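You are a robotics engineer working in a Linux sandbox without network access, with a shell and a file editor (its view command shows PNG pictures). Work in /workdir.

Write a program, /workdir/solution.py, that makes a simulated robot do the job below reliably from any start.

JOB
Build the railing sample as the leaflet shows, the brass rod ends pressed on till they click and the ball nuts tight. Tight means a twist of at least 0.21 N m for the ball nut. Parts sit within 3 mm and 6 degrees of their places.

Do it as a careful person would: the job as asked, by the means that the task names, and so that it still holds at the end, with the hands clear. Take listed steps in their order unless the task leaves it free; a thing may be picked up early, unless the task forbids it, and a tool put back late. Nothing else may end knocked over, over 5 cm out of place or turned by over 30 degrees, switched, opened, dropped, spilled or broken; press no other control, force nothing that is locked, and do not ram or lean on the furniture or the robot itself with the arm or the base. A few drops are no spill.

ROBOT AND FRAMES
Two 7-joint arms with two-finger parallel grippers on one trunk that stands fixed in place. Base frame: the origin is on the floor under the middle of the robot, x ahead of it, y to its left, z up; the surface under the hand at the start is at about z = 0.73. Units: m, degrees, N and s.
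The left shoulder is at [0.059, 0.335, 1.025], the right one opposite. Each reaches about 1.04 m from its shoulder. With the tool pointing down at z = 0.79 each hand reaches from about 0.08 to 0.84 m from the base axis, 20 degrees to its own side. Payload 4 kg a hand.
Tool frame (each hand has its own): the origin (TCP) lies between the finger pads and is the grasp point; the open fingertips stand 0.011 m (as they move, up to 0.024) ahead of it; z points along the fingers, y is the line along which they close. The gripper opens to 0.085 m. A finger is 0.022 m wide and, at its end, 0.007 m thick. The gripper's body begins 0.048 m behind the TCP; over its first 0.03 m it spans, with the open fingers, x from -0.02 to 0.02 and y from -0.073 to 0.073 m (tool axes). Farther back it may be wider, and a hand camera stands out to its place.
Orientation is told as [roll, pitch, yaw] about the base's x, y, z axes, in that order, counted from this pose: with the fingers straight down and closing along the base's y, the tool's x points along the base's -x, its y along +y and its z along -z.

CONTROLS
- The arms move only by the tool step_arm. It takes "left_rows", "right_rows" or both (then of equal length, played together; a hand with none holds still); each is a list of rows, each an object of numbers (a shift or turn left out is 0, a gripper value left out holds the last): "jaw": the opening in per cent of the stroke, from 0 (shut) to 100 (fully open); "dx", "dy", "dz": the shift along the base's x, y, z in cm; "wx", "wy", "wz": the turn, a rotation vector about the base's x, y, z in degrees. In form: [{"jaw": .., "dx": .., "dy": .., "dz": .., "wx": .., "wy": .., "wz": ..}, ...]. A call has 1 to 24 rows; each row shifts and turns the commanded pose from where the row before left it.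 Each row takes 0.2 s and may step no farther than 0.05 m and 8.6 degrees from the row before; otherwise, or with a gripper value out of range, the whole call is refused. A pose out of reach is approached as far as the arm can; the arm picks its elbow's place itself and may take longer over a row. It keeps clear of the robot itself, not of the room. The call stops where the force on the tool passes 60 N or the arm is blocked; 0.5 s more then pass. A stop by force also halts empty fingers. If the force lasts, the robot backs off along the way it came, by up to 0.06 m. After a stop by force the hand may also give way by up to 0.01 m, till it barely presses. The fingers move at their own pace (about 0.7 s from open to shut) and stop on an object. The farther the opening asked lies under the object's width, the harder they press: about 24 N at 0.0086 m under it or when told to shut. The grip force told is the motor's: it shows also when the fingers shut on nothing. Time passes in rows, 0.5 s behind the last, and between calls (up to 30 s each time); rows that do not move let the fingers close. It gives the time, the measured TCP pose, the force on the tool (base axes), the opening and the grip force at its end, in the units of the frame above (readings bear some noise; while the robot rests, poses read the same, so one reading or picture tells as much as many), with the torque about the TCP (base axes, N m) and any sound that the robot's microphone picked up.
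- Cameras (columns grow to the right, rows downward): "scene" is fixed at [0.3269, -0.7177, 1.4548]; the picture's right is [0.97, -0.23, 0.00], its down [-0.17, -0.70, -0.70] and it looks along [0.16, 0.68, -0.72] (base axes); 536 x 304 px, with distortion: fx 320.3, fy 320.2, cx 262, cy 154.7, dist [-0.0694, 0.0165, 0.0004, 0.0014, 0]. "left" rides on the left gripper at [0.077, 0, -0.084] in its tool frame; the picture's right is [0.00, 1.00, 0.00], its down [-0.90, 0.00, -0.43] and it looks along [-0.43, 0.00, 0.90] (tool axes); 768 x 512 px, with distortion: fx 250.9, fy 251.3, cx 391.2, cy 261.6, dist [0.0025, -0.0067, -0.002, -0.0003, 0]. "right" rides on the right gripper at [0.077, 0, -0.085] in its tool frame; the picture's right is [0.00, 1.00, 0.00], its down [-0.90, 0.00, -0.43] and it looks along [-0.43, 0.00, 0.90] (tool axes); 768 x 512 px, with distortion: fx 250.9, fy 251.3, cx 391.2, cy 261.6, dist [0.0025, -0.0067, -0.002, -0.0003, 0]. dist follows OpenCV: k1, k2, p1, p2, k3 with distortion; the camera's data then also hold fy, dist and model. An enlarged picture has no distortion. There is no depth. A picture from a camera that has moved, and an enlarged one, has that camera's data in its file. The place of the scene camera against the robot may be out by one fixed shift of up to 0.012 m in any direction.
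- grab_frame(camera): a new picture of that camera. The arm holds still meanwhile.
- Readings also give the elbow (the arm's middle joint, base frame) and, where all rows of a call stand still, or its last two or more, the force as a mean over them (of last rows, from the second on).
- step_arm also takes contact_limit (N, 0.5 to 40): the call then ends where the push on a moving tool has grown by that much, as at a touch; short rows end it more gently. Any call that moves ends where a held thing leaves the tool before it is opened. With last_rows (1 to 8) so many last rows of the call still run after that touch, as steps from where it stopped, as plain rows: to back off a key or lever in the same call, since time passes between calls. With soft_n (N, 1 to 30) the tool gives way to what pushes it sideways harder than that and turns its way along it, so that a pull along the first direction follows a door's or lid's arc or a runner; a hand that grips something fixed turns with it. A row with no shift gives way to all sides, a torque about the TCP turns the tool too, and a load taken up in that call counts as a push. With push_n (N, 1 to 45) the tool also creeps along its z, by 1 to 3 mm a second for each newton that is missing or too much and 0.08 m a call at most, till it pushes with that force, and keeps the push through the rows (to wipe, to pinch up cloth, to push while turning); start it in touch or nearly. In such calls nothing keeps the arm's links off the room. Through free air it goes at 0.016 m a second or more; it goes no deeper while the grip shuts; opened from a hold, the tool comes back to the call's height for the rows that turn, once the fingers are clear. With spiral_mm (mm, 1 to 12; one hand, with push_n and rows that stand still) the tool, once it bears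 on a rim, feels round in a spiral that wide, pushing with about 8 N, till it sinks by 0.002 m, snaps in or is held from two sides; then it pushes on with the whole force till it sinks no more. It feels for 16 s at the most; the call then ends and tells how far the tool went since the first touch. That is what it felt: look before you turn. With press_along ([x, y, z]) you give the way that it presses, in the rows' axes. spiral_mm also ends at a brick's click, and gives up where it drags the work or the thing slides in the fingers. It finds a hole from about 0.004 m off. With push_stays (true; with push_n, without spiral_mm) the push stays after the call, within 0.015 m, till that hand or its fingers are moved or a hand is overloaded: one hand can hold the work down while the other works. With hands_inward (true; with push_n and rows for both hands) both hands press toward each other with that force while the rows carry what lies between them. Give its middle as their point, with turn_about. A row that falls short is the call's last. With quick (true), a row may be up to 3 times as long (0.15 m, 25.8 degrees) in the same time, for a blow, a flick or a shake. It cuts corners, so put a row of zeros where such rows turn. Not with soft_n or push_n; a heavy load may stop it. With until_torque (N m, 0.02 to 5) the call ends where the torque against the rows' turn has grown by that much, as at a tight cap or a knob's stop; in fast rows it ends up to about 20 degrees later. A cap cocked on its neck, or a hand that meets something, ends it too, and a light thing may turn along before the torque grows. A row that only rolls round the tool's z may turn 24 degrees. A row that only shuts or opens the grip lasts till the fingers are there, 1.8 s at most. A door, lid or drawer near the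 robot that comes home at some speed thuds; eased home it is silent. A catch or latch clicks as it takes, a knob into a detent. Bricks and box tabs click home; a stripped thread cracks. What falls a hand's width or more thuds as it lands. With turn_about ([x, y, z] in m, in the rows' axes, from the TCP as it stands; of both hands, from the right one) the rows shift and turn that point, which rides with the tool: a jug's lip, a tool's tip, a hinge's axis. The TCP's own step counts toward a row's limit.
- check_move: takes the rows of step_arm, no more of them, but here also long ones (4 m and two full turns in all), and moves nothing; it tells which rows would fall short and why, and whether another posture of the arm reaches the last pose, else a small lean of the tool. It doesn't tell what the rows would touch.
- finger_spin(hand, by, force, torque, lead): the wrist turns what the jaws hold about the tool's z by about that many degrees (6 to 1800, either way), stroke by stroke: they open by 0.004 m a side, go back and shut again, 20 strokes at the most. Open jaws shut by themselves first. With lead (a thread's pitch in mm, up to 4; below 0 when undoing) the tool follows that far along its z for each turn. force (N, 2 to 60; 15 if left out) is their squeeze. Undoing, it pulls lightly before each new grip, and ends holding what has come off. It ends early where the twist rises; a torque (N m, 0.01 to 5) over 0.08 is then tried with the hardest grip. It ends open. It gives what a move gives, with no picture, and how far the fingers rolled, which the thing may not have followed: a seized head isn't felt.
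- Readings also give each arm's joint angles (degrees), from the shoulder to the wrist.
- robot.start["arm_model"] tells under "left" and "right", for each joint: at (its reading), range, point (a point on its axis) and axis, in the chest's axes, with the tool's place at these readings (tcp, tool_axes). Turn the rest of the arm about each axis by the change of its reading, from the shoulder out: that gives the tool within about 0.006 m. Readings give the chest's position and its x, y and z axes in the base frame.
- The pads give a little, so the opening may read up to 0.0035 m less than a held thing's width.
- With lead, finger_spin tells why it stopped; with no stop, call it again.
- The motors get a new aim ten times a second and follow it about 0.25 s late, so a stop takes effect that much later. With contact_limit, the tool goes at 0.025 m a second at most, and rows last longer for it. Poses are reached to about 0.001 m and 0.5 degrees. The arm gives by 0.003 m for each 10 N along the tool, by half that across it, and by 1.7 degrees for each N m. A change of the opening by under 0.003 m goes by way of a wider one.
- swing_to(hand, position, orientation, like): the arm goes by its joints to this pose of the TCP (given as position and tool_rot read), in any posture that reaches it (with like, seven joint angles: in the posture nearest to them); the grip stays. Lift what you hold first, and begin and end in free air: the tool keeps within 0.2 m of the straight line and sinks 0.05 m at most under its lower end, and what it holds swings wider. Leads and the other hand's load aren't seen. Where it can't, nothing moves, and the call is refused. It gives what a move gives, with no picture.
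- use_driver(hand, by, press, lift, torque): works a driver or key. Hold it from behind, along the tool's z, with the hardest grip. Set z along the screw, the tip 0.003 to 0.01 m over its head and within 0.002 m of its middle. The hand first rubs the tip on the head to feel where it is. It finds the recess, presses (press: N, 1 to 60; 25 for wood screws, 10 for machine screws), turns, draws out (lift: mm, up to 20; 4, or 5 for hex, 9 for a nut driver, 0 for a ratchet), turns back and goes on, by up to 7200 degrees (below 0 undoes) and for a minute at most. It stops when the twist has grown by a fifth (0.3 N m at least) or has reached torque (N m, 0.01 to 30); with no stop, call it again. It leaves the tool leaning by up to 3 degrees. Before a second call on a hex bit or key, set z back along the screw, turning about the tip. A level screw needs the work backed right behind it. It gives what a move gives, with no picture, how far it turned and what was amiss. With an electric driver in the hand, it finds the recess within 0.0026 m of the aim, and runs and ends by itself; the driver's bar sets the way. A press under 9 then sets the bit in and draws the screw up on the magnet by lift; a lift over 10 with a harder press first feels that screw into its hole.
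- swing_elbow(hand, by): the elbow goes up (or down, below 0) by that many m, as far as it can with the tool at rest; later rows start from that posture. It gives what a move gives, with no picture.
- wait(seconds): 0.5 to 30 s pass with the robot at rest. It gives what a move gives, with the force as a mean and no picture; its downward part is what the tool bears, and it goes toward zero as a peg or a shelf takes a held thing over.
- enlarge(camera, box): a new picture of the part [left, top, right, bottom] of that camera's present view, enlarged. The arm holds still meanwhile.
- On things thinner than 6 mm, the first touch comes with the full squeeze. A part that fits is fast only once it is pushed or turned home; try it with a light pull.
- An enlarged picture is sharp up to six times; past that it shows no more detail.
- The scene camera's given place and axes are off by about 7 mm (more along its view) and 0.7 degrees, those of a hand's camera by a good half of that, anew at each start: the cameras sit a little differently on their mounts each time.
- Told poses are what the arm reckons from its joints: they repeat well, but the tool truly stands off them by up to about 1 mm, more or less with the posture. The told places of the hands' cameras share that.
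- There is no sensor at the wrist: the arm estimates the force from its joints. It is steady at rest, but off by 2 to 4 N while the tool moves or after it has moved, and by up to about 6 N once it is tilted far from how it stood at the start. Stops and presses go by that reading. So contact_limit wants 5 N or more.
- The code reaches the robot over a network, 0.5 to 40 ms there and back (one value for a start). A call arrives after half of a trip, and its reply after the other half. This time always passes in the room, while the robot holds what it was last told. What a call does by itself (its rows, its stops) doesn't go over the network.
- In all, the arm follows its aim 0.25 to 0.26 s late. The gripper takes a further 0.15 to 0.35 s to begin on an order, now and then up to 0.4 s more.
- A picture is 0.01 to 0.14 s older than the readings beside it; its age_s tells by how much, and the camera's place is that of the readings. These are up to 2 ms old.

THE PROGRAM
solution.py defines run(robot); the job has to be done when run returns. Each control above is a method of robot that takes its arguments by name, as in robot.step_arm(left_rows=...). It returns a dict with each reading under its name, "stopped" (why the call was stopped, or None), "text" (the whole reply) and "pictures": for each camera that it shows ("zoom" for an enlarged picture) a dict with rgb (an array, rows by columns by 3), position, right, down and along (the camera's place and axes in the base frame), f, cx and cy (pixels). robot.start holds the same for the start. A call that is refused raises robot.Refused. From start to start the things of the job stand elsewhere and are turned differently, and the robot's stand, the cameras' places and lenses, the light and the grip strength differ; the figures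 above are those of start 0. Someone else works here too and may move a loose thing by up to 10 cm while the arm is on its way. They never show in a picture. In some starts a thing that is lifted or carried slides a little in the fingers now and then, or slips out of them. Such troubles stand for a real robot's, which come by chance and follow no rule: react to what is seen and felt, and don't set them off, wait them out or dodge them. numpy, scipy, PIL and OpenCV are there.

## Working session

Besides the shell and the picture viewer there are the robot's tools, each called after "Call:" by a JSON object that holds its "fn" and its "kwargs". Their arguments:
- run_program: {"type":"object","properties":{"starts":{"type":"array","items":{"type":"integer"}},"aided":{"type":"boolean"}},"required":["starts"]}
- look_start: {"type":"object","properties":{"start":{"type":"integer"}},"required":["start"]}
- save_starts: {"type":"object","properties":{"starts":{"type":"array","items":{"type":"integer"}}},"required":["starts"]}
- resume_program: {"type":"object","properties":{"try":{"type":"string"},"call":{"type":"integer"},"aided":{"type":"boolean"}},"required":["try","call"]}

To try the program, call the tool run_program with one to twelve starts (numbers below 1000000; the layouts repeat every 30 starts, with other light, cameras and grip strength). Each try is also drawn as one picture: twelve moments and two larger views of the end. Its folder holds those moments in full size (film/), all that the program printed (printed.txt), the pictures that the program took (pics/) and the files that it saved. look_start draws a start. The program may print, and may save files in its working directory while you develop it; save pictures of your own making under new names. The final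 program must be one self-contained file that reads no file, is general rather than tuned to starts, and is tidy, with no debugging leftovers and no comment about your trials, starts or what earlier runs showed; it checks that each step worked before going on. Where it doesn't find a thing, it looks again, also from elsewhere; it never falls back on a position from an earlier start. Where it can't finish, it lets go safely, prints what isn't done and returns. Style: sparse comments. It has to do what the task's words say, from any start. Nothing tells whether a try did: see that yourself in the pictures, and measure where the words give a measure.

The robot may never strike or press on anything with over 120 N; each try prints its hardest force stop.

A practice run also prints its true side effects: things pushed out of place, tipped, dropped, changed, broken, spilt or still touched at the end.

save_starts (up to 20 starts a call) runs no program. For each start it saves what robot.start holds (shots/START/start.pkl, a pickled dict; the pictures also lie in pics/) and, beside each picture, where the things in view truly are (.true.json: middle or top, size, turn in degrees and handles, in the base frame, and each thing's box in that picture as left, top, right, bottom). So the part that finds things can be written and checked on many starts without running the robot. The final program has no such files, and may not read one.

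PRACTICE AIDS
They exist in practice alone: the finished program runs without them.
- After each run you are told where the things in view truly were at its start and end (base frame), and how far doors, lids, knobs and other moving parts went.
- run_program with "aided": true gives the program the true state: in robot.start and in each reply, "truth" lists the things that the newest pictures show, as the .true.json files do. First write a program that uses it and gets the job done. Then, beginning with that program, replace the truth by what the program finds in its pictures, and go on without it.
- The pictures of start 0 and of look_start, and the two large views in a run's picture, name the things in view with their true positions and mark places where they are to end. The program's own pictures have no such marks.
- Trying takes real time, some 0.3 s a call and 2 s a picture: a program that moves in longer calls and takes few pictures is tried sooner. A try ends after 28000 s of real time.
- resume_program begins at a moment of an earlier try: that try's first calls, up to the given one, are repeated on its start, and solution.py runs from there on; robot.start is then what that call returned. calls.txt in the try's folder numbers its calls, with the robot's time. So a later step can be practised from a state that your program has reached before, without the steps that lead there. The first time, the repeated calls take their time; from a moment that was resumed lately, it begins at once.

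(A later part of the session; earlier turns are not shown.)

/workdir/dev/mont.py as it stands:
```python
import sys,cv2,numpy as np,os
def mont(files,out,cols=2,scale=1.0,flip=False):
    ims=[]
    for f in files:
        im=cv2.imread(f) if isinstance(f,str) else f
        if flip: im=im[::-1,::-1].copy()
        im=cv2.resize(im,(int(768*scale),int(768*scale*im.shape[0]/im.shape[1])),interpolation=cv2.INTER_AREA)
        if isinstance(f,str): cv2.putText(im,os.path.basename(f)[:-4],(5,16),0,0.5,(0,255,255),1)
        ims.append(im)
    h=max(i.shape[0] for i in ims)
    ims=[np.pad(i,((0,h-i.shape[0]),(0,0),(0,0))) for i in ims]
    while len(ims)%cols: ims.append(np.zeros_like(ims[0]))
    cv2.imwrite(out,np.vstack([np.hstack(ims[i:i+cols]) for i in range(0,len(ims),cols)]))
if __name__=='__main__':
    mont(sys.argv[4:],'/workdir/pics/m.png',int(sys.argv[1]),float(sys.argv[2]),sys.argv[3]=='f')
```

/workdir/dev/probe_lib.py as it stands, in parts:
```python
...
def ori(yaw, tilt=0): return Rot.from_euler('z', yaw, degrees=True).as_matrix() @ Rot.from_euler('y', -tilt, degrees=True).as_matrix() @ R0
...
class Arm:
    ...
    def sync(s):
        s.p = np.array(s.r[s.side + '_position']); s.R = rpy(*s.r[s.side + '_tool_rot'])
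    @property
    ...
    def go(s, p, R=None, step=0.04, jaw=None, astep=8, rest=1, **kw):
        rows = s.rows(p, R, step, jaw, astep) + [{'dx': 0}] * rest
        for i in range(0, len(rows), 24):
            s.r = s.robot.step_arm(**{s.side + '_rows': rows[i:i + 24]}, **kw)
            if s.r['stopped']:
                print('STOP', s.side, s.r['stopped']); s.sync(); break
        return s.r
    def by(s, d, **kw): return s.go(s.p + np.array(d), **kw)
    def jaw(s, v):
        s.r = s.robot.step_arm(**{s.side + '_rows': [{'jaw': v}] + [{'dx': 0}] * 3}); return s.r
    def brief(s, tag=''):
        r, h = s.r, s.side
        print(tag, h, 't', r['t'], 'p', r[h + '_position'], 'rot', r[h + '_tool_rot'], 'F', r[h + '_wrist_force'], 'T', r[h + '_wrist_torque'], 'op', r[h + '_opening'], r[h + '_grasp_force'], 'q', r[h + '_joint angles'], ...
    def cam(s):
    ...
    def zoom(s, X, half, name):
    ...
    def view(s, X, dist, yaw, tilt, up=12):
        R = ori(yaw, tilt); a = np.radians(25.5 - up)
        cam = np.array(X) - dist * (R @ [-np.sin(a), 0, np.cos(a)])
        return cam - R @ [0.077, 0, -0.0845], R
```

```bash
cd /workdir/dev; which gcc g++ cc clang; python3 - <<'EOF'
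import re
s=open('probe_lib.py').read()
s=s.replace("""                print('STOP', s.side, s.r['stopped']); s.sync(); break
""","""                print('STOP', s.side, s.r['stopped']); s.sync(); return s.r
        if np.linalg.norm(s.pos - s.p) > 0.006 and not kw:
            print('SHORT', s.side, np.round(s.pos - s.p, 4)); s.sync()
""")
open('probe_lib.py','w').write(s)
EOF
cat > p2.py <<'EOF'
def run(robot):
    L, R = Arm(robot, 'left'), Arm(robot, 'right')
    L.go([0.42, 0.25, 1.10], ori(-90, 65))
    R.go([0.42, -0.15, 1.0], ori(0))
    L.go([0.42, 0.10, 1.10], ori(-90, 65), rest=3)
    L.zoom(R.p + [-0.02, 0, 0.09], 0.14, 'hand_side'); R.brief(); L.brief()
    L.zoom(R.p + [0, 0, 0.02], 0.055, 'finger_side')
    R.go(R.p, ori(-90), rest=3); R.brief()
    L.zoom(R.p + [0, 0, 0.09], 0.14, 'hand_front')
    R.go(R.p, ori(-270 + 90), rest=3); R.go(R.p, ori(-270), rest=3); R.brief()
    L.zoom(R.p + [0, 0, 0.02], 0.06, 'open_back')
    R.jaw(35); R.brief()
    L.zoom(R.p + [0, 0, 0.02], 0.06, 'half_back')
    R.jaw(0); R.brief()
    L.zoom(R.p + [0, 0, 0.02], 0.06, 'shut_back')
    R.jaw(100)
    R.go(R.p, ori(-180))
    L.go([0.45, 0.35, 1.08]); L.go([0.45, 0.35, 1.08], ori(0))
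    def shot(A, X, dist, yaw, tilt, half, name, up=12):
        p, Rm = A.view(X, dist, yaw, tilt, up)
        A.go([A.p[0], A.p[1], max(A.p[2], 1.0)])
        A.go([p[0], p[1], max(p[2], 1.0)], Rm)
        A.go(p, Rm, rest=3); A.brief(name)
        A.zoom(X, half, name)
    shot(R, [0.383, -0.26, 0.755], 0.2, -180, 40, 0.025, 'washer')
    shot(R, [0.462, -0.31, 0.763], 0.25, -160, 52, 0.03, 'nut')
    shot(R, [0.608, -0.3, 0.752], 0.22, -80, 45, 0.025, 'end')
    shot(R, [0.284, -0.382, 0.749], 0.22, -140, 45, 0.025, 'neck')
    R.go([R.p[0], R.p[1], 1.05]); R.go([0.45, -0.4, 1.06], ori(-90))
    shot(L, [0.533, 0.025, 0.845], 0.30, -90, 50, 0.11, 'post')
    L.zoom([0.533, 0.025, 0.915], 0.045, 'stud')
    L.zoom([0.533, 0.025, 0.84], 0.05, 'holes')
EOF
cat probe_lib.py p2.py > ../solution.py
```

```text
which: no gcc in (/usr/local/sbin:/usr/local/bin:/usr/sbin:/usr/bin:/sbin:/bin)
which: no g++ in (/usr/local/sbin:/usr/local/bin:/usr/sbin:/usr/bin:/sbin:/bin)
which: no cc in (/usr/local/sbin:/usr/local/bin:/usr/sbin:/usr/bin:/sbin:/bin)
which: no clang in (/usr/local/sbin:/usr/local/bin:/usr/sbin:/usr/bin:/sbin:/bin)
```

Call:
{"fn": "run_program", "kwargs": {"starts": [0]}}

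```text
start 0: the program ran to its end; ended at 60 s after 42 calls; force stops 0; side effects: none; picture: runs/005_start0/film.png
truly, at the start (base frame, m): square post middle [0.348, -0.026, 0.843], turned 15.0 degrees; square cover middle [0.532, 0.13, 0.749], turned -117.0 degrees; brass neck middle [0.284, -0.382, 0.749], turned -96.0 degrees; stepped washer middle [0.383, -0.19, 0.754], turned -90.0 degrees; square post middle [0.533, 0.025, 0.843], turned 174.0 degrees; square cover middle [0.553, 0.383, 0.749], turned 132.0 degrees; brass neck middle [0.225, -0.073, 0.749], turned -98.0 degrees; stepped washer middle [0.383, -0.26, 0.754], turned -90.0 degrees; handrail middle [0.288, 0.01, 0.752], turned -90.0 degrees; cross rod middle [0.307, 0.298, 0.759], turned 0.0 degrees; cross rod middle [0.367, 0.298, 0.759], turned 0.0 degrees; cross rod middle [0.427, 0.298, 0.759], turned 0.0 degrees; ball nut middle [0.585, -0.138, 0.763], turned 171.0 degrees; ball nut middle [0.462, -0.31, 0.763], turned -136.0 degrees; brass rod end middle [0.288, -0.224, 0.752], turned 14.0 degrees; brass rod end middle [0.608, -0.3, 0.752], turned -60.0 degrees
truly, at the end (base frame, m): square post middle [0.348, -0.026, 0.843], turned 15.0 degrees; square cover middle [0.532, 0.13, 0.749], turned -117.0 degrees; brass neck middle [0.284, -0.382, 0.749], turned -96.0 degrees; stepped washer middle [0.383, -0.19, 0.754], turned -90.0 degrees; square post middle [0.533, 0.025, 0.843], turned 174.0 degrees; square cover middle [0.553, 0.383, 0.749], turned 132.0 degrees; brass neck middle [0.225, -0.073, 0.749], turned -98.0 degrees; stepped washer middle [0.383, -0.26, 0.754], turned -90.0 degrees; handrail middle [0.288, 0.01, 0.752], turned -90.0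 degrees; cross rod middle [0.307, 0.298, 0.759], turned 0.0 degrees; cross rod middle [0.367, 0.298, 0.759], turned 0.0 degrees; cross rod middle [0.427, 0.298, 0.759], turned 0.0 degrees; ball nut middle [0.585, -0.138, 0.763], turned 171.0 degrees; ball nut middle [0.462, -0.31, 0.763], turned -136.0 degrees; brass rod end middle [0.288, -0.224, 0.752], turned 14.0 degrees; brass rod end middle [0.608, -0.3, 0.752], turned -60.0 degrees
512, 768, 3)
 right t 18.0 p [0.4199, -0.1501, 0.9999] rot [-0.1, 0.1, 90.1] F [1.1, -0.9, -0.3] T [0.24, 0.1, -0.19] op 0.0851 0.0 q [16.0, 16.2, -13.6, 96.8, 4.2, 67.5, -120.6]  []
open_back [328, 185, 454, 269] 6.10 times; it has an f, cx and cy of its own (512, 768, 3)
 right t 20.0 p [0.4199, -0.1501, 0.9999] rot [-0.1, 0.1, 90.1] F [2.2, -0.9, 0.5] T [0.2, 0.26, -0.2] op 0.0301 0.0 q [16.0, 16.2, -13.6, 96.8, 4.2, 67.5, -120.6]  []
half_back [328, 185, 454, 269] 6.10 times; it has an f, cx and cy of its own (512, 768, 3)
 right t 21.8 p [0.4199, -0.1501, 0.9999] rot [-0.1, 0.1, 90.1] F [2.5, -1.0, -0.1] T [0.25, 0.33, -0.24] op 0.0 19.2 q [16.0, 16.2, -13.6, 96.8, 4.2, 67.5, -120.6]  []
shut_back [328, 185, 454, 269] 6.10 times; it has an f, cx and cy of its own (512, 768, 3)
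SHORT left [-0.0253 -0.1998  0.017 ]
washer right t 36.2 p [0.4305, -0.26, 0.8589] rot [0.1, -40.1, -179.9] F [-1.0, 1.1, 0.5] T [-0.18, -0.08, 0.12] op 0.0851 0.0 q [-6.4, 54.2, -25.9, 76.4, 10.0, 92.4, -20.1]  []
washer [343, 176, 439, 240] 8.00 times; it has an f, cx and cy of its own (512, 768, 3)
SHORT right [-0.1093  0.0086 -0.0002]
SHORT right [-0.1039  0.0088  0.1194]
nut right t 39.6 p [0.4648, -0.2624, 0.9947] rot [0.7, -42.3, -175.6] F [2.3, 2.0, -0.3] T [-0.24, 0.27, 0.09] op 0.0851 0.1 q [3.7, 49.0, -10.2, 56.1, 2.6, 117.5, -8.5]  []
nut [391, 3, 502, 77] 6.84 times; it has an f, cx and cy of its own (512, 768, 3)
SHORT right [-0.1271 -0.0347  0.001 ]
end right t 44.9 p [0.5949, -0.2275, 0.861] rot [0.1, -45.1, -80.3] F [-1.3, -1.4, -0.1] T [0.13, 0.09, 0.21] op 0.0851 0.3 q [33.6, 54.2, 2.2, 73.3, 40.4, 76.9, 49.4]  []
end [347, 179, 434, 237] 8.84 times; it has an f, cx and cy of its own (512, 768, 3)
neck right t 50.7 p [0.3395, -0.3353, 0.8591] rot [-0.1, -44.8, -140.0] F [2.7, 1.9, -1.6] T [-0.32, 0.51, -0.02] op 0.0851 0.1 q [23.9, 42.7, 11.1, 102.3, 11.5, 76.7, 20.2]  []
neck [347, 179, 434, 237] 8.84 times; it has an f, cx and cy of its own (512, 768, 3)
SHORT left [-0.0186  0.0347  0.0156]
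SHORT left [-0.0185  0.0338  0.032 ]
post left t 59.7 p [0.5145, 0.2131, 1.0155] rot [-8.8, -40.3, -65.8] F [-0.2, 1.3, -0.9] T [-0.31, -0.08, 0.08] op 0.0851 0.2 q [-24.1, 99.9, -157.6, 99.3, 83.8, 117.2, 175.2]  []
post [256, 145, 494, 303] 3.22 times; it has an f, cx and cy of its own (512, 768, 3)
stud [314, 235, 420, 306] 7.22 times; it has an f, cx and cy of its own (512, 768, 3)
holes [322, 185, 429, 257] 7.14 times; it has an f, cx and cy of its own (512, 768, 3)
```

```bash
cd /workdir/runs/005_start0; head -9 printed.txt | cut -c1-200; python3 ../../dev/mont.py 3 0.62 f hand_side.png finger_side.png hand_front.png open_back.png half_back.png shut_back.png washer.png end.png neck.png post.png stud.png holes.png
```

```text
SHORT left [ 0.0015 -0.006  -0.0027]
hand_side [230, 178, 523, 374] 2.61 times; it has an f, cx and cy of its own (512, 768, 3)
 right t 5.4 p [0.4192, -0.1499, 1.0] rot [0.0, 0.1, 0.0] F [1.2, -0.3, 0.4] T [0.14, 0.09, -0.01] op 0.0851 0.1 q [-20.9, 36.1, -78.1, 95.6, 36.0, 78.5, 117.3]  []
 left t 7.3 p [0.4195, 0.0996, 1.1006] rot [-0.1, -64.7, -89.8] F [-0.3, 2.4, -3.1] T [-0.73, 0.09, 0.04] op 0.0851 0.1 q [-17.8, 102.7, -162.6, 112.1, 76.2, 96.8, 175.3]  []
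finger_side [333, 188, 448, 265] 6.67 times; it has an f, cx and cy of its own (512, 768, 3)
 right t 11.0 p [0.4198, -0.1498, 1.0001] rot [0.0, 0.1, -90.1] F [-0.1, 0.1, -1.3] T [0.02, 0.02, -0.05] op 0.0851 0.1 q [-11.4, 23.7, -53.4, 95.9, 20.0, 70.5, 43.5]  []
hand_front [244, 178, 537, 374] 2.61 times; it has an f, cx and cy of its own (512, 768, 3)
 right t 18.0 p [0.4199, -0.1501, 0.9999] rot [-0.1, 0.1, 90.1] F [1.1, -0.9, -0.3] T [0.24, 0.1, -0.19] op 0.0851 0.0 q [16.0, 16.2, -13.6, 96.8, 4.2, 67.5, -120.6]  []
open_back [328, 185, 454, 269] 6.10 times; it has an f, cx and cy of its own (512, 768, 3)
```

View /workdir/pics/m.png

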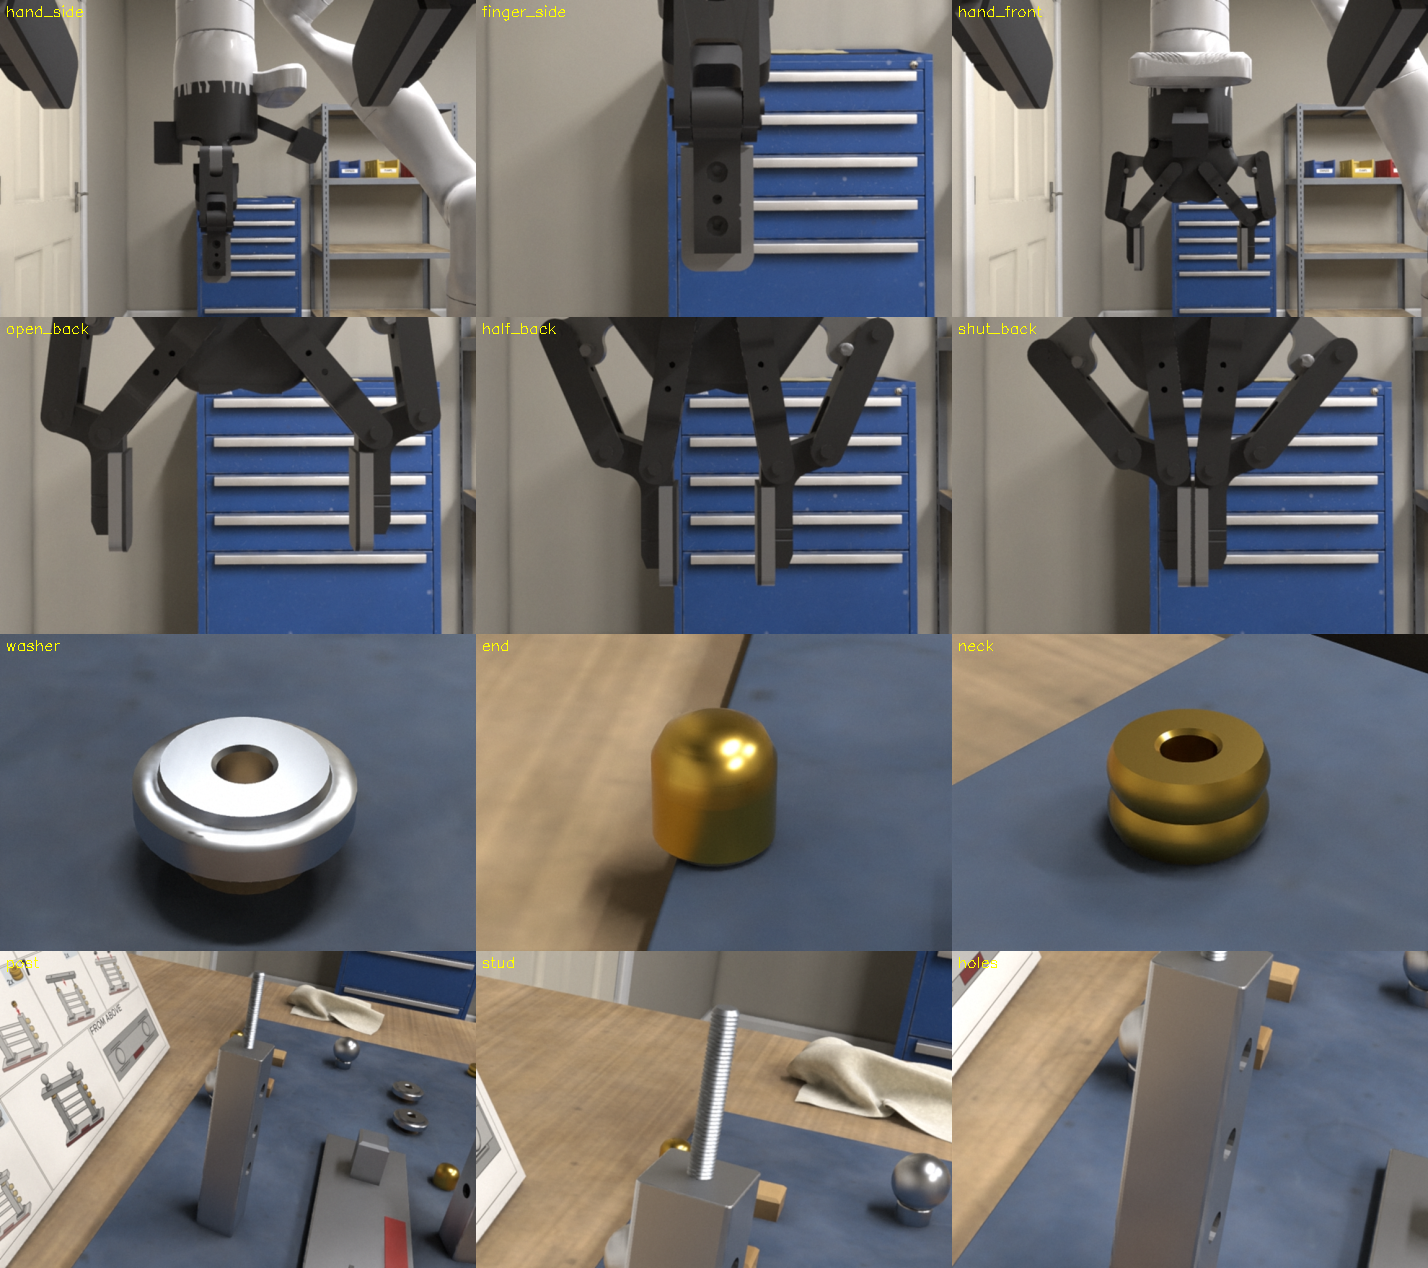

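```bash
cd /workdir/runs/005_start0; python3 - <<'EOF'
import pickle, numpy as np, cv2
def load(n): return pickle.load(open(n+'.pkl','rb'))
def ortho(p,O,a,b,ra,rb,res=0.00025):
    A,B=np.meshgrid(np.arange(*ra,res),np.arange(rb[1],rb[0],-res))
    X=np.array(O)+A[...,None]*np.array(a)+B[...,None]*np.array(b)-p['position']
    z=X@p['along']; u=X@p['right']/z*p['f']+p['cx']; v=X@p['down']/z*p['f']+p['cy']
    im=cv2.remap(np.ascontiguousarray(p['rgb'][:,:,::-1]),u.astype('f4'),v.astype('f4'),cv2.INTER_LINEAR)
    im=(255*(im/255.)**0.6).astype('u1')
    for k in np.arange(np.ceil(ra[0]*100),ra[1]*100):
        x=int((k/100-ra[0])/res); cv2.line(im,(x,0),(x,im.shape[0]),(0,255,0) if k%5 else (0,0,255),1); cv2.putText(im,str(int(k)),(x+1,12),0,0.35,(0,255,255))
    for k in np.arange(np.ceil(rb[0]*100),rb[1]*100):
        y=int((rb[1]-k/100)/res); cv2.line(im,(0,y),(im.shape[1],y),(0,255,0) if k%5 else (0,0,255),1); cv2.putText(im,str(int(k)),(0,y-1),0,0.35,(0,255,255))
    return im
a=ortho(load('hand_side'),[0.4192,-0.1499,1.0],[-1,0,0],[0,0,1],(-0.07,0.115),(-0.03,0.22),0.0004)
b=ortho(load('hand_front'),[0.4198,-0.1498,1.0],[-1,0,0],[0,0,1],(-0.09,0.09),(-0.03,0.22),0.0004)
c=ortho(load('shut_back'),[0.4198,-0.1498,1.0],[-1,0,0],[0,0,1],(-0.075,0.075),(-0.03,0.22),0.0004)
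cv2.imwrite('/workdir/pics/m.png',np.hstack([a,b,c]))
EOF
```

```text
(no output)
```

View /workdir/pics/m.png

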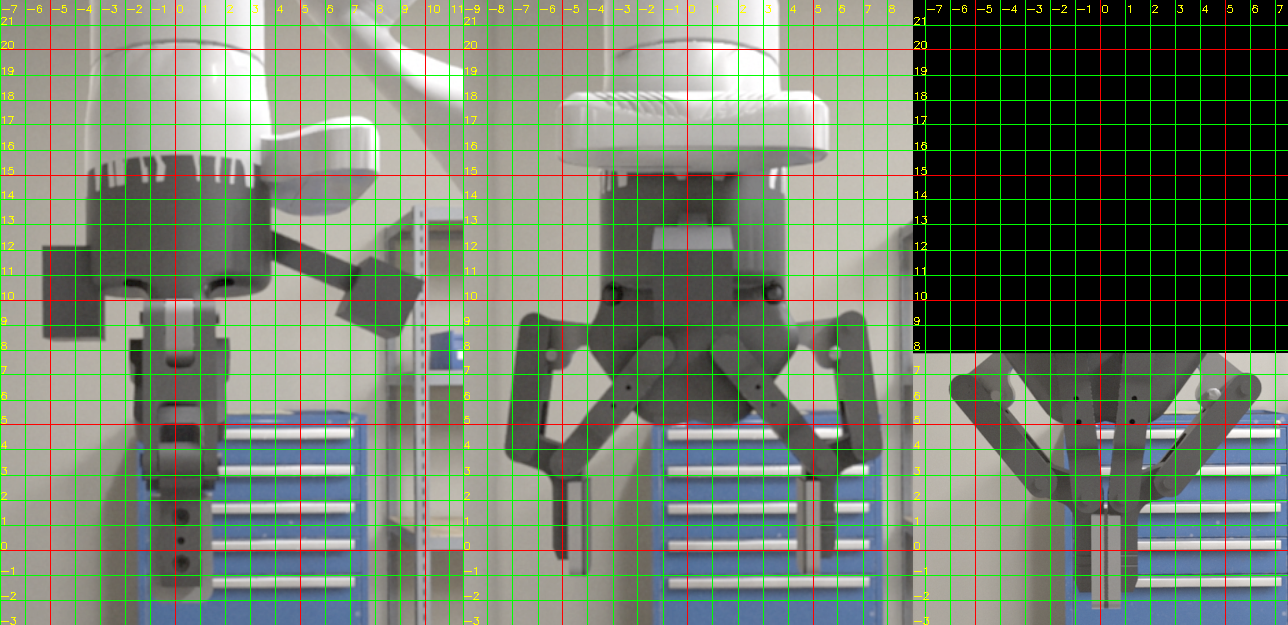

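```bash
cd /workdir/dev
cat > k_kin.py <<'EOF'
import numpy as np
import cv2
from scipy import ndimage
from scipy.optimize import least_squares
from scipy.spatial.transform import Rotation

MM = 0.001
X, Y, Z = np.eye(3)
DOWN = np.diag([-1.0, 1.0, -1.0])


def turn(axis, degrees):
    return Rotation.from_rotvec(np.asarray(axis, float) * degrees, degrees=True).as_matrix()


def rotvec(R):
    return Rotation.from_matrix(R).as_rotvec()


def unit(v):
    return v / np.maximum(np.linalg.norm(v, axis=-1, keepdims=True), 1e-12)


def aim(yaw, lean=0.0):
    """Tool pointing down; a positive lean lowers the camera and swings the fingers away from it."""
    return turn(Z, yaw) @ turn(Y, -lean) @ DOWN


def pose(p=(0, 0, 0), R=np.eye(3)):
    T = np.eye(4)
    T[:3, :3], T[:3, 3] = R, p
    return T


def shifted(T, d):
    return pose(T[:3, 3] + d, T[:3, :3])


def apply(T, points):
    return np.asarray(points) @ T[:3, :3].T + T[:3, 3]


inv = np.linalg.inv


class Chain:
    """Kinematics of one arm, for batches of postures (radians)."""

    def __init__(self, start, side):
        model = start['arm_model'][side]
        chest = pose(start['chest position'], np.array(start['chest axes']).T)
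        self.at = np.radians(model['at'])
        self.low, self.high = np.radians(model['range']).T
        self.points = apply(chest, model['point'])
        self.axes = unit(np.array(model['axis']) @ chest[:3, :3].T)
        self.tool = chest @ pose(model['tcp'], Rotation.from_matrix(np.array(model['tool_axes']).T).as_matrix())
        self.cross = np.array([np.cross(np.eye(3), a) for a in self.axes])
        self.shoulder = self.points[1]

    def forward(self, q):
        """Tool poses, joint points and joint axes."""
        n = len(q)
        R, t = np.tile(np.eye(3), (n, 1, 1)), np.zeros((n, 3))
        points, axes = np.empty((n, 7, 3)), np.empty((n, 7, 3))
        sin, cos = np.sin(q - self.at), np.cos(q - self.at)
        for j, K in enumerate(self.cross):
            points[:, j], axes[:, j] = R @ self.points[j] + t, R @ self.axes[j]
            R = R @ (np.eye(3) + sin[:, j, None, None] * K + (1 - cos[:, j, None, None]) * (K @ K))
            t = points[:, j] - R @ self.points[j]
        T = np.tile(np.eye(4), (n, 1, 1))
        T[:, :3, :3], T[:, :3, 3] = R @ self.tool[:3, :3], R @ self.tool[:3, 3] + t
        return T, points, axes
EOF
python3 - <<'EOF'
exec(open('/workdir/dev/k_kin.py').read())
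import pickle,re
st=pickle.load(open('/workdir/shots/0/start.pkl','rb'))
C={s:Chain(st,s) for s in ('left','right')}
for f in ('004','005'):
  for l in open(f'/workdir/runs/{f}_start0/printed.txt'):
    m=re.search(r'(left|right) t \S+ p (\[.*?\]) rot (\[.*?\]).* q (\[.*?\])',l)
    if m:
        s=m[1];p,r,q=map(eval,m.groups()[1:])
        T,P,A=C[s].forward(np.radians([q]))
        R=Rotation.from_euler('xyz',r,degrees=True).as_matrix()@DOWN
        print(s,np.round((T[0,:3,3]-p)*1000,1),np.round(np.degrees(rotvec(T[0,:3,:3]@R.T)),2),'elbow',np.round(P[0,3],2))
for s in C:
    T,P,A=C[s].forward(np.zeros((1,7))); print(np.round(P[0],3),np.round(A[0],2),np.round(T[0],3))
EOF
```

```text
right [ 0.2 -0.  -0.1] [-0.02 -0.02  0.02] elbow [ 0.08 -0.42  1.44]
right [ 0.2  0.6 -0.1] [0.01 0.02 0.11] elbow [ 0.07 -0.09  1.37]
right [-0.1 -0.3 -0.1] [-0.06 -0.02  0.06] elbow [ 0.16 -0.12  1.37]
right [-0.1 -0.   0.2] [ 0.05 -0.    0.08] elbow [ 0.18 -0.06  1.32]
right [ 0.   0.3 -0.5] [-0.09 -0.02  0.1 ] elbow [ 0.26 -0.66  1.2 ]
left [-0.4 -0.   0. ] [0.03 0.04 0.02] elbow [0.15 0.49 1.4 ]
left [ 0.2  0.4 -0.1] [ 0.03 -0.04  0.1 ] elbow [0.23 0.4  1.4 ]
left [-0.2 -0.4  0.2] [-0.09  0.03  0.02] elbow [0.31 0.44 1.34]
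left [-0.1  0.1 -0.1] [ 0.03 -0.08 -0.02] elbow [0.33 0.61 1.18]
left [-0.3 -0.1 -0.6] [-0.03  0.07  0.04] elbow [0.34 0.39 1.33]
left [-0.   0.5  0.3] [ 0.01 -0.01  0.07] elbow [0.35 0.26 1.32]
right [ 0.2  0.6 -0.3] [-0.   -0.06  0.08] elbow [ 0.28 -0.43  1.37]
left [-0.5 -0.1  0. ] [ 0.03  0.04 -0.02] elbow [0.45 0.47 0.93]
right [ 0.3 -0.2 -0. ] [-0.04 -0.06  0.09] elbow [ 0.22 -0.37  1.41]
right [ 0.  -0.  -0.1] [-0.01  0.05  0.02] elbow [ 0.17 -0.3   1.43]
right [ 0.  -0.  -0.1] [-0.01  0.05  0.02] elbow [ 0.17 -0.3   1.43]
right [ 0.  -0.  -0.1] [-0.01  0.05  0.02] elbow [ 0.17 -0.3   1.43]
right [ 0.7  0.1 -0.2] [ 0.04 -0.08 -0.08] elbow [ 0.4  -0.37  1.27]
right [ 0.4 -0.1  0.1] [-0.03  0.02 -0.04] elbow [ 0.38 -0.31  1.3 ]
right [ 0.   0.2 -0.6] [ 0.05  0.04 -0.02] elbow [ 0.35 -0.15  1.27]
right [ 0.6  0.1 -0.3] [-0.02 -0.05  0.06] elbow [ 0.32 -0.22  1.33]
left [-0.2 -0.1 -0.1] [-0.05  0.03  0.  ] elbow [0.43 0.52 0.95]
[[0.06  0.33  0.896]
 [0.06  0.335 1.025]
 [0.06  0.342 1.235]
 [0.06  0.335 1.445]
 [0.06  0.329 1.654]
 [0.06  0.329 1.76 ]
 [0.06  0.329 1.927]] [[ 0.  0. -1.]
 [-0.  1.  0.]
 [ 0. -0.  1.]
 [-0.  1.  0.]
 [-0. -0.  1.]
 [-0.  1.  0.]
 [-0. -0.  1.]] [[-1.     0.    -0.     0.06 ]
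 [-0.    -1.    -0.     0.329]
 [-0.    -0.     1.     2.069]
 [ 0.     0.     0.     1.   ]]
[[ 0.06  -0.33   0.896]
 [ 0.06  -0.335  1.025]
 [ 0.06  -0.342  1.235]
 [ 0.06  -0.335  1.445]
 [ 0.06  -0.329  1.654]
 [ 0.06  -0.329  1.76 ]
 [ 0.06  -0.329  1.927]] [[ 0.  0.  1.]
 [-0.  1.  0.]
 [ 0. -0. -1.]
 [-0.  1. -0.]
 [ 0. -0. -1.]
 [-0.  1. -0.]
 [ 0. -0. -1.]] [[-1.     0.    -0.     0.06 ]
 [-0.    -1.     0.    -0.329]
 [-0.     0.     1.     2.069]
 [ 0.     0.     0.     1.   ]]
```

```bash
cd /workdir/dev; python3 - <<'EOF'
s=open('k_kin.py').read()
s=s.replace("""        self.shoulder = self.points[1]
""","""        T, points, axes = self.forward(np.zeros((1, 7)))
        self.sense = np.sign(axes[0].sum(axis=1))
        self.upright = T[0, :3, :3]
        self.shoulder = points[0, 1]
        self.upper, self.fore, self.hand = np.diff(np.r_[points[0, 1::2, 2], T[0, 2, 3]])
        self.outward = np.sign(self.shoulder[1])
""")
s+='''
    def inverse(self, T, swivel, flip):
        """Postures [pose, option, joint] for elbow swivels and wrist flips; NaN where out of reach."""
        line = T[:, :3, 3] - self.hand * T[:, :3, 2] - self.shoulder
        far = np.linalg.norm(line, axis=1, keepdims=True)
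        n = line / far
        out = unit(np.cross(Z, n))
        up = np.cross(n, out)
        along = (self.upper ** 2 - self.fore ** 2 + far ** 2) / (2 * far)
        across = np.sqrt(np.where(along < self.upper, self.upper ** 2 - along ** 2, np.nan))
        swivel = swivel[:, None] * self.outward
        elbow = (along * n)[:, None] + across[:, None] * (np.cos(swivel) * up[:, None] + np.sin(swivel) * out[:, None])
        angles, R = [], np.eye(3)
        for link, sign in ((elbow, 1), (line[:, None] - elbow, 1), (T[:, None, :3, 2], flip)):
            v = np.einsum('...ji,...j->...i', R, unit(link))
            a, b = np.arctan2(sign * v[..., 1], sign * v[..., 0]), sign * np.arccos(np.clip(v[..., 2], -1, 1))
            ca, sa, cb, sb = np.cos(a), np.sin(a), np.cos(b), np.sin(b)
            R = R @ np.stack([ca * cb, -sa, ca * sb, sa * cb, ca, sa * sb, -sb, 0 * a, cb], -1).reshape(a.shape + (3, 3))
            angles += [a, b]
        rest = R.swapaxes(-1, -2) @ T[:, None, :3, :3] @ self.upright.T
        return np.stack(angles + [np.arctan2(rest[..., 1, 0], rest[..., 0, 0])], -1) * self.sense
'''
open('k_kin.py','w').write(s)
exec(s)
import pickle
st=pickle.load(open('/workdir/shots/0/start.pkl','rb'))
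for side in ('left','right'):
    C=Chain(st,side)
    print(C.sense,C.upper,C.fore,C.hand)
    T=np.array([pose(st[side+'_position'],aim(0)),pose([.5,0,.8],aim(120,40))])
    q=C.inverse(T,np.radians([0,20,40,20]),np.array([1,1,1,-1]))
    print(st[side+'_joint angles']); print(np.round(np.degrees(q),1))
    F=C.forward(q.reshape(-1,7))[0].reshape(2,4,4,4)
    print(np.abs(F-T[:,None]).max(axis=(2,3)).round(4))
EOF
```

```text
[-1.  1.  1.  1.  1.  1.  1.] 0.4207414131106517 0.3143406461330944 0.3094999178013691
[-6.6, 18.9, -43.3, 86.7, 13.1, 79.6, 142.4]
[[[  25.4   14.3    0.    87.4   -0.    78.3  154.6]
  [ -11.2   19.6  -51.4   87.4   15.4   80.4  138.8]
  [ -22.9   30.2  -78.4   87.4   29.6   86.4  124.3]
  [ -11.2   19.6  -51.4   87.4 -164.6  -80.4  -41.2]]

 [[   nan    nan    nan    nan    nan    nan    nan]
  [   nan    nan    nan    nan    nan    nan    nan]
  [   nan    nan    nan    nan    nan    nan    nan]
  [   nan    nan    nan    nan    nan    nan    nan]]]
[[0.0065 0.01   0.0137 0.0097]
 [   nan    nan    nan    nan]]
[ 1.  1. -1.  1. -1.  1. -1.] 0.4207687830930078 0.3143228384615959 0.3095010894273167
[-40.4, 38.7, -83.3, 91.1, 38.5, 85.0, 134.9]
[[[   7.8   15.4   -0.    92.6   -0.    72.1  172.2]
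  [ -28.2   20.8  -50.3   92.6   16.5   74.4  155.3]
  [ -40.4   31.8  -77.2   92.6   31.3   81.1  140. ]
  [ -28.2   20.8  -50.3   92.6 -163.5  -74.4  -24.7]]

 [[  16.8   55.3   -0.    80.9  -44.6   63.1  -49. ]
  [   3.9   57.6  -23.9   80.9  -23.6   54.8  -63.2]
  [  -6.4   63.9  -45.7   80.9    0.8   51.9  -81.2]
  [   3.9   57.6  -23.9   80.9  156.4  -54.8  116.8]]]
[[0.0069 0.0099 0.0141 0.0098]
 [0.0067 0.0055 0.0084 0.005 ]]
```

```bash
cd /workdir/dev; cat > probe2.py <<'EOF'
import pickle
SW = np.radians(np.tile(np.arange(-40, 81, 10), 2)); FL = np.repeat([1, -1], len(SW) // 2)
class Arm:
    def __init__(s, robot, side):
        s.robot, s.side = robot, side
        s.chain = Chain(robot.start, side)
        s.r = robot.start
        s.cmd = s.T
    @property
    def T(s): return pose(s.r[s.side + '_position'], Rotation.from_euler('xyz', s.r[s.side + '_tool_rot'], degrees=True).as_matrix() @ DOWN)
    @property
    def pos(s): return np.array(s.r[s.side + '_position'])
    @property
    def F(s): return np.array(s.r[s.side + '_wrist_force'])
    def rows(s, T, step=0.04, astep=8):
        d = T[:3, 3] - s.cmd[:3, 3]; w = np.degrees(rotvec(T[:3, :3] @ s.cmd[:3, :3].T))
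        n = int(max(1, np.ceil(np.linalg.norm(d) / step), np.ceil(np.linalg.norm(w) / astep)))
        s.cmd = T
        return [dict(zip(['dx', 'dy', 'dz', 'wx', 'wy', 'wz'], map(float, np.r_[d * 100, w] / n)))] * n
    def call(s, rows, **kw):
        s.r = s.robot.step_arm(**{s.side + '_rows': rows}, **kw); return s.r
    def go(s, T, step=0.04, rest=1, **kw):
        rows = s.rows(T, step) + [{'dx': 0}] * rest
        for i in range(0, len(rows), 24):
            s.call(rows[i:i + 24], **kw)
            if s.r['stopped']:
                print('STOP', s.side, s.r['stopped']); s.cmd = s.T; return s.r
        if np.linalg.norm(s.pos - T[:3, 3]) > 0.006 and not kw:
            print('SHORT', s.side, np.round(s.pos - T[:3, 3], 4)); s.cmd = s.T
        return s.r
    def by(s, d, **kw): return s.go(shifted(s.cmd, d), **kw)
    def posture(s, Ts):
        q = s.chain.inverse(np.array(Ts), SW, FL)
        m = np.minimum(q - s.chain.low, s.chain.high - q); m[..., 3] *= 4
        m = np.nan_to_num(np.degrees(m).min(axis=(0, 2)), nan=-99)
        jump = np.nan_to_num(np.abs(np.diff(q, axis=0)).max(axis=(0, 2))) > 2.5 if len(Ts) > 1 else 0
        k = np.argmax(np.minimum(m, 25) - np.abs(np.degrees(SW) - 25) * 0.2 - 5 * (FL < 0) - 100 * jump)
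        return q[0, k], m[k]
    def swing(s, T, then=()):
        q, m = s.posture([T, *then])
        if m < 3: print('LOW MARGIN', m)
        t0 = s.r['t']
        s.r = s.robot.swing_to(hand=s.side, position=T[:3, 3].tolist(), orientation=Rotation.from_matrix(T[:3, :3] @ DOWN).as_euler('xyz', degrees=True).tolist(), like=np.degrees(q).tolist())
        s.cmd = T
        return q
    def jaw(s, v): return s.call([{'jaw': v}] + [{'dx': 0}] * 2)
    def brief(s, tag=''):
        r, h = s.r, s.side
        print(tag, h[0], 't', r['t'], 'p', r[h + '_position'], 'rot', r[h + '_tool_rot'], 'F', r[h + '_wrist_force'], 'T', r[h + '_wrist_torque'], 'op', r[h + '_opening'], r[h + '_grasp_force'], r['stopped'] or '', [l for l in r['text'].split('\n') if not l.startswith(('left', 'right', 'chest', 't:'))])
    def zoom(s, P, half, name):
        T = s.T; c = apply(T, [0.077, 0, -0.0845]); C = T[:3, :3] @ np.array([[0, 1, 0], [-.903, 0, -.43], [-.43, 0, .903]]).T
        v = C.T @ (np.array(P) - c)
        u = 250.9 * v[:2] / v[2] + [391.2, 261.6]; h = 250.9 * half / v[2]
        box = [int(u[0] - 1.5 * h), int(u[1] - h), int(u[0] + 1.5 * h), int(u[1] + h)]
        box = [max(box[0], 0), max(box[1], 0), min(box[2], 768), min(box[3], 512)]
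        z = s.robot.enlarge(camera=s.side, box=box)
        pic = z['pictures']['zoom']; pic['T'] = T; pic['q'] = s.r[s.side + '_joint angles']; pic['side'] = s.side; pic['box'] = box
        pickle.dump(pic, open(name + '.pkl', 'wb')); cv2.imwrite(name + '.png', pic['rgb'][:, :, ::-1])
        return pic
def viewpose(P, dist, yaw, lean, up=12):
    R = aim(yaw, lean); a = np.radians(25.5 - up)
    return pose(np.array(P) - dist * (R @ [-np.sin(a), 0, np.cos(a)]) - R @ [0.077, 0, -0.0845], R)
EOF
cat > p3.py <<'EOF'
def run(robot):
    L, R = Arm(robot, 'left'), Arm(robot, 'right')
    P = np.array([0.528, 0.06, 0.76])
    for A, B, sg in ((L, R, 1), (R, L, -1)):
        B.swing(pose([0.3, -sg * 0.6, 1.1], aim(-sg * 90)))
        k = 0
        for dist, yaw, lean in [(0.36, 0, 0), (0.36, 60, 0), (0.36, 120, 0), (0.36, 180, 0), (0.36, 240, 0), (0.36, -60, 0),
                                (0.36, -60, 20), (0.36, 30, 20), (0.36, 100, -30), (0.36, 190, -35), (0.36, 270, 15), (0.28, 270, -10), (0.28, 180, -10), (0.28, 90, -10), (0.28, 0, -10)]:
            T = viewpose(P, dist, sg * yaw, lean)
            if A.posture([T])[1] < 3: print('skip', yaw, lean); continue
            try: q = A.swing(T)
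            except robot.Refused as e: print('REF', e); continue
            if k < 3 or k > 12: A.brief(); print(np.round(np.degrees(q)), A.r[A.side + '_joint angles'], np.round(T[:3, 3], 4))
            A.go(T, rest=1)
            A.zoom(P, 0.14, f'{A.side}{k}'); k += 1
        A.zoom(P, 0.07, f'{A.side}_z')
        A.by([0, 0, 0.1])
EOF
cat k_kin.py probe2.py p3.py > ../solution.py
```

```text
(no output)
```

Call:
{"fn": "run_program", "kwargs": {"starts": [1], "aided": true}}

```text
start 1: the program ran to its end; ended at 209 s after 96 calls; force stops 0; side effects: none; picture: runs/006_start1/film.png
truly, at the start (base frame, m): square post middle [0.539, -0.325, 0.843], turned 37.0 degrees; square cover middle [0.614, 0.278, 0.749], turned -64.0 degrees; brass neck middle [0.608, -0.025, 0.749], turned -26.0 degrees; stepped washer middle [0.483, -0.14, 0.754], turned -90.0 degrees; square post middle [0.395, -0.261, 0.843], turned -6.0 degrees; square cover middle [0.638, 0.397, 0.749], turned 100.0 degrees; brass neck middle [0.664, 0.098, 0.749], turned 0.0 degrees; stepped washer middle [0.483, -0.21, 0.754], turned -90.0 degrees; handrail middle [0.357, 0.047, 0.752], turned 99.0 degrees; cross rod middle [0.407, 0.348, 0.759], turned 0.0 degrees; cross rod middle [0.467, 0.348, 0.759], turned 0.0 degrees; cross rod middle [0.527, 0.348, 0.759], turned 0.0 degrees; ball nut middle [0.695, 0.027, 0.763], turned -59.0 degrees; ball nut middle [0.663, -0.056, 0.763], turned -116.0 degrees; brass rod end middle [0.365, -0.311, 0.752], turned -109.0 degrees; brass rod end middle [0.69, -0.17, 0.752], turned -77.0 degrees
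truly, at the end (base frame, m): square post middle [0.539, -0.325, 0.843], turned 37.0 degrees; square cover middle [0.614, 0.278, 0.749], turned -64.0 degrees; brass neck middle [0.608, -0.025, 0.749], turned -26.0 degrees; stepped washer middle [0.483, -0.14, 0.754], turned -90.0 degrees; square post middle [0.395, -0.261, 0.843], turned -6.0 degrees; square cover middle [0.638, 0.397, 0.749], turned 100.0 degrees; brass neck middle [0.664, 0.098, 0.749], turned 0.0 degrees; stepped washer middle [0.483, -0.21, 0.754], turned -90.0 degrees; handrail middle [0.357, 0.047, 0.752], turned 99.0 degrees; cross rod middle [0.407, 0.348, 0.759], turned 0.0 degrees; cross rod middle [0.467, 0.348, 0.759], turned 0.0 degrees; cross rod middle [0.527, 0.348, 0.759], turned 0.0 degrees; ball nut middle [0.695, 0.027, 0.763], turned -59.0 degrees; ball nut middle [0.663, -0.056, 0.763], turned -116.0 degrees; brass rod end middle [0.365, -0.311, 0.752], turned -109.0 degrees; brass rod end middle [0.69, -0.17, 0.752], turned -77.0 degrees
 l t 6.3 p [0.521, 0.0598, 1.0256] rot [0.1, 0.0, 0.0] F [-1.4, 0.9, 1.3] T [-0.31, 0.12, 0.06] op 0.0853 0.0  []
[ 15.  35. -31.  66.  17.  84. 137.] [14.4, 35.5, -31.2, 65.5, 17.7, 83.5, 137.2] [0.521  0.06   1.0256]
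 l t 11.1 p [0.5249, 0.0537, 1.0258] rot [0.2, 0.0, 60.0] F [-0.1, 0.6, 1.2] T [0.02, 0.04, -0.02] op 0.0853 0.1  []
[ 16.  36. -31.  64.  17.  84.  77.] [15.8, 36.3, -29.8, 63.6, 17.2, 84.3, 77.6] [0.5245 0.0539 1.0256]
 l t 15.8 p [0.5321, 0.0536, 1.0257] rot [-0.1, 0.0, 119.9] F [-0.1, 0.8, -0.9] T [-0.17, -0.03, 0.07] op 0.0853 0.0  []
[ 16.  37. -30.  63.  17.  85.  17.] [16.9, 36.6, -27.3, 62.4, 16.1, 84.4, 19.1] [0.5315 0.0539 1.0256]
 l t 83.7 p [0.5278, 0.1044, 0.9429] rot [0.0, 9.9, 90.2] F [-0.9, 0.4, 1.9] T [-0.03, -0.04, 0.02] op 0.0853 0.0  []
[  1.  34. -33.  85.  11.  61.  57.] [0.3, 35.2, -33.2, 84.2, 11.0, 61.0, 57.2] [0.528  0.1041 0.9429]
 l t 89.8 p [0.5719, 0.0602, 0.943] rot [0.1, 9.9, 0.1] F [-1.1, 0.4, 0.9] T [0.07, -0.18, 0.1] op 0.0853 0.1  []
[ 17.  51. -25.  50.  13.  90. 145.] [16.0, 51.2, -25.3, 50.4, 14.0, 89.9, 144.9] [0.5721 0.06   0.9429]
 r t 104.9 p [0.5212, 0.0601, 1.0258] rot [0.0, 0.2, -0.1] F [0.9, 0.6, -2.8] T [0.0, -0.24, 0.01] op 0.0853 0.1  []
[ 32.  46. -25.  44.  18.  93. 131.] [31.1, 45.9, -25.6, 44.4, 17.9, 92.7, 131.2] [0.521  0.06   1.0256]
 r t 109.6 p [0.5246, 0.0663, 1.0256] rot [-0.1, 0.1, -60.1] F [1.1, -0.5, -1.8] T [0.14, 0.14, -0.22] op 0.0853 0.1  []
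[ 33.  47. -25.  42.  18.  94.  71.] [32.3, 46.8, -24.0, 42.4, 17.2, 93.4, 71.7] [0.5245 0.0661 1.0256]
 r t 114.3 p [0.5316, 0.0662, 1.0258] rot [-0.3, 0.0, -120.0] F [-1.2, -0.8, -1.4] T [0.19, 0.02, -0.18] op 0.0853 0.1  []
[ 33.  48. -24.  40.  18.  95.  12.] [32.7, 47.6, -22.2, 40.2, 16.0, 94.3, 13.1] [0.5315 0.0661 1.0256]
 r t 199.8 p [0.528, 0.0158, 0.9433] rot [0.1, 10.0, -89.9] F [-0.8, -1.7, -0.9] T [0.12, -0.19, -0.19] op 0.0853 0.1  []
[ 17.  41. -29.  72.  12.  65.  46.] [16.8, 41.0, -29.1, 72.1, 12.1, 64.7, 46.9] [0.528  0.0159 0.9429]
 r t 206.3 p [0.5722, 0.0599, 0.943] rot [0.1, 9.9, 0.1] F [-0.3, -0.7, -3.1] T [0.17, 0.25, -0.07] op 0.0853 0.1  []
[ 32.  65. -21.  19.  13. 106. 140.] [31.2, 63.9, -20.6, 21.2, 12.1, 103.8, 140.5] [0.5721 0.06   0.9429]
SHORT right [-0.0012 -0.0006 -0.0563]
```

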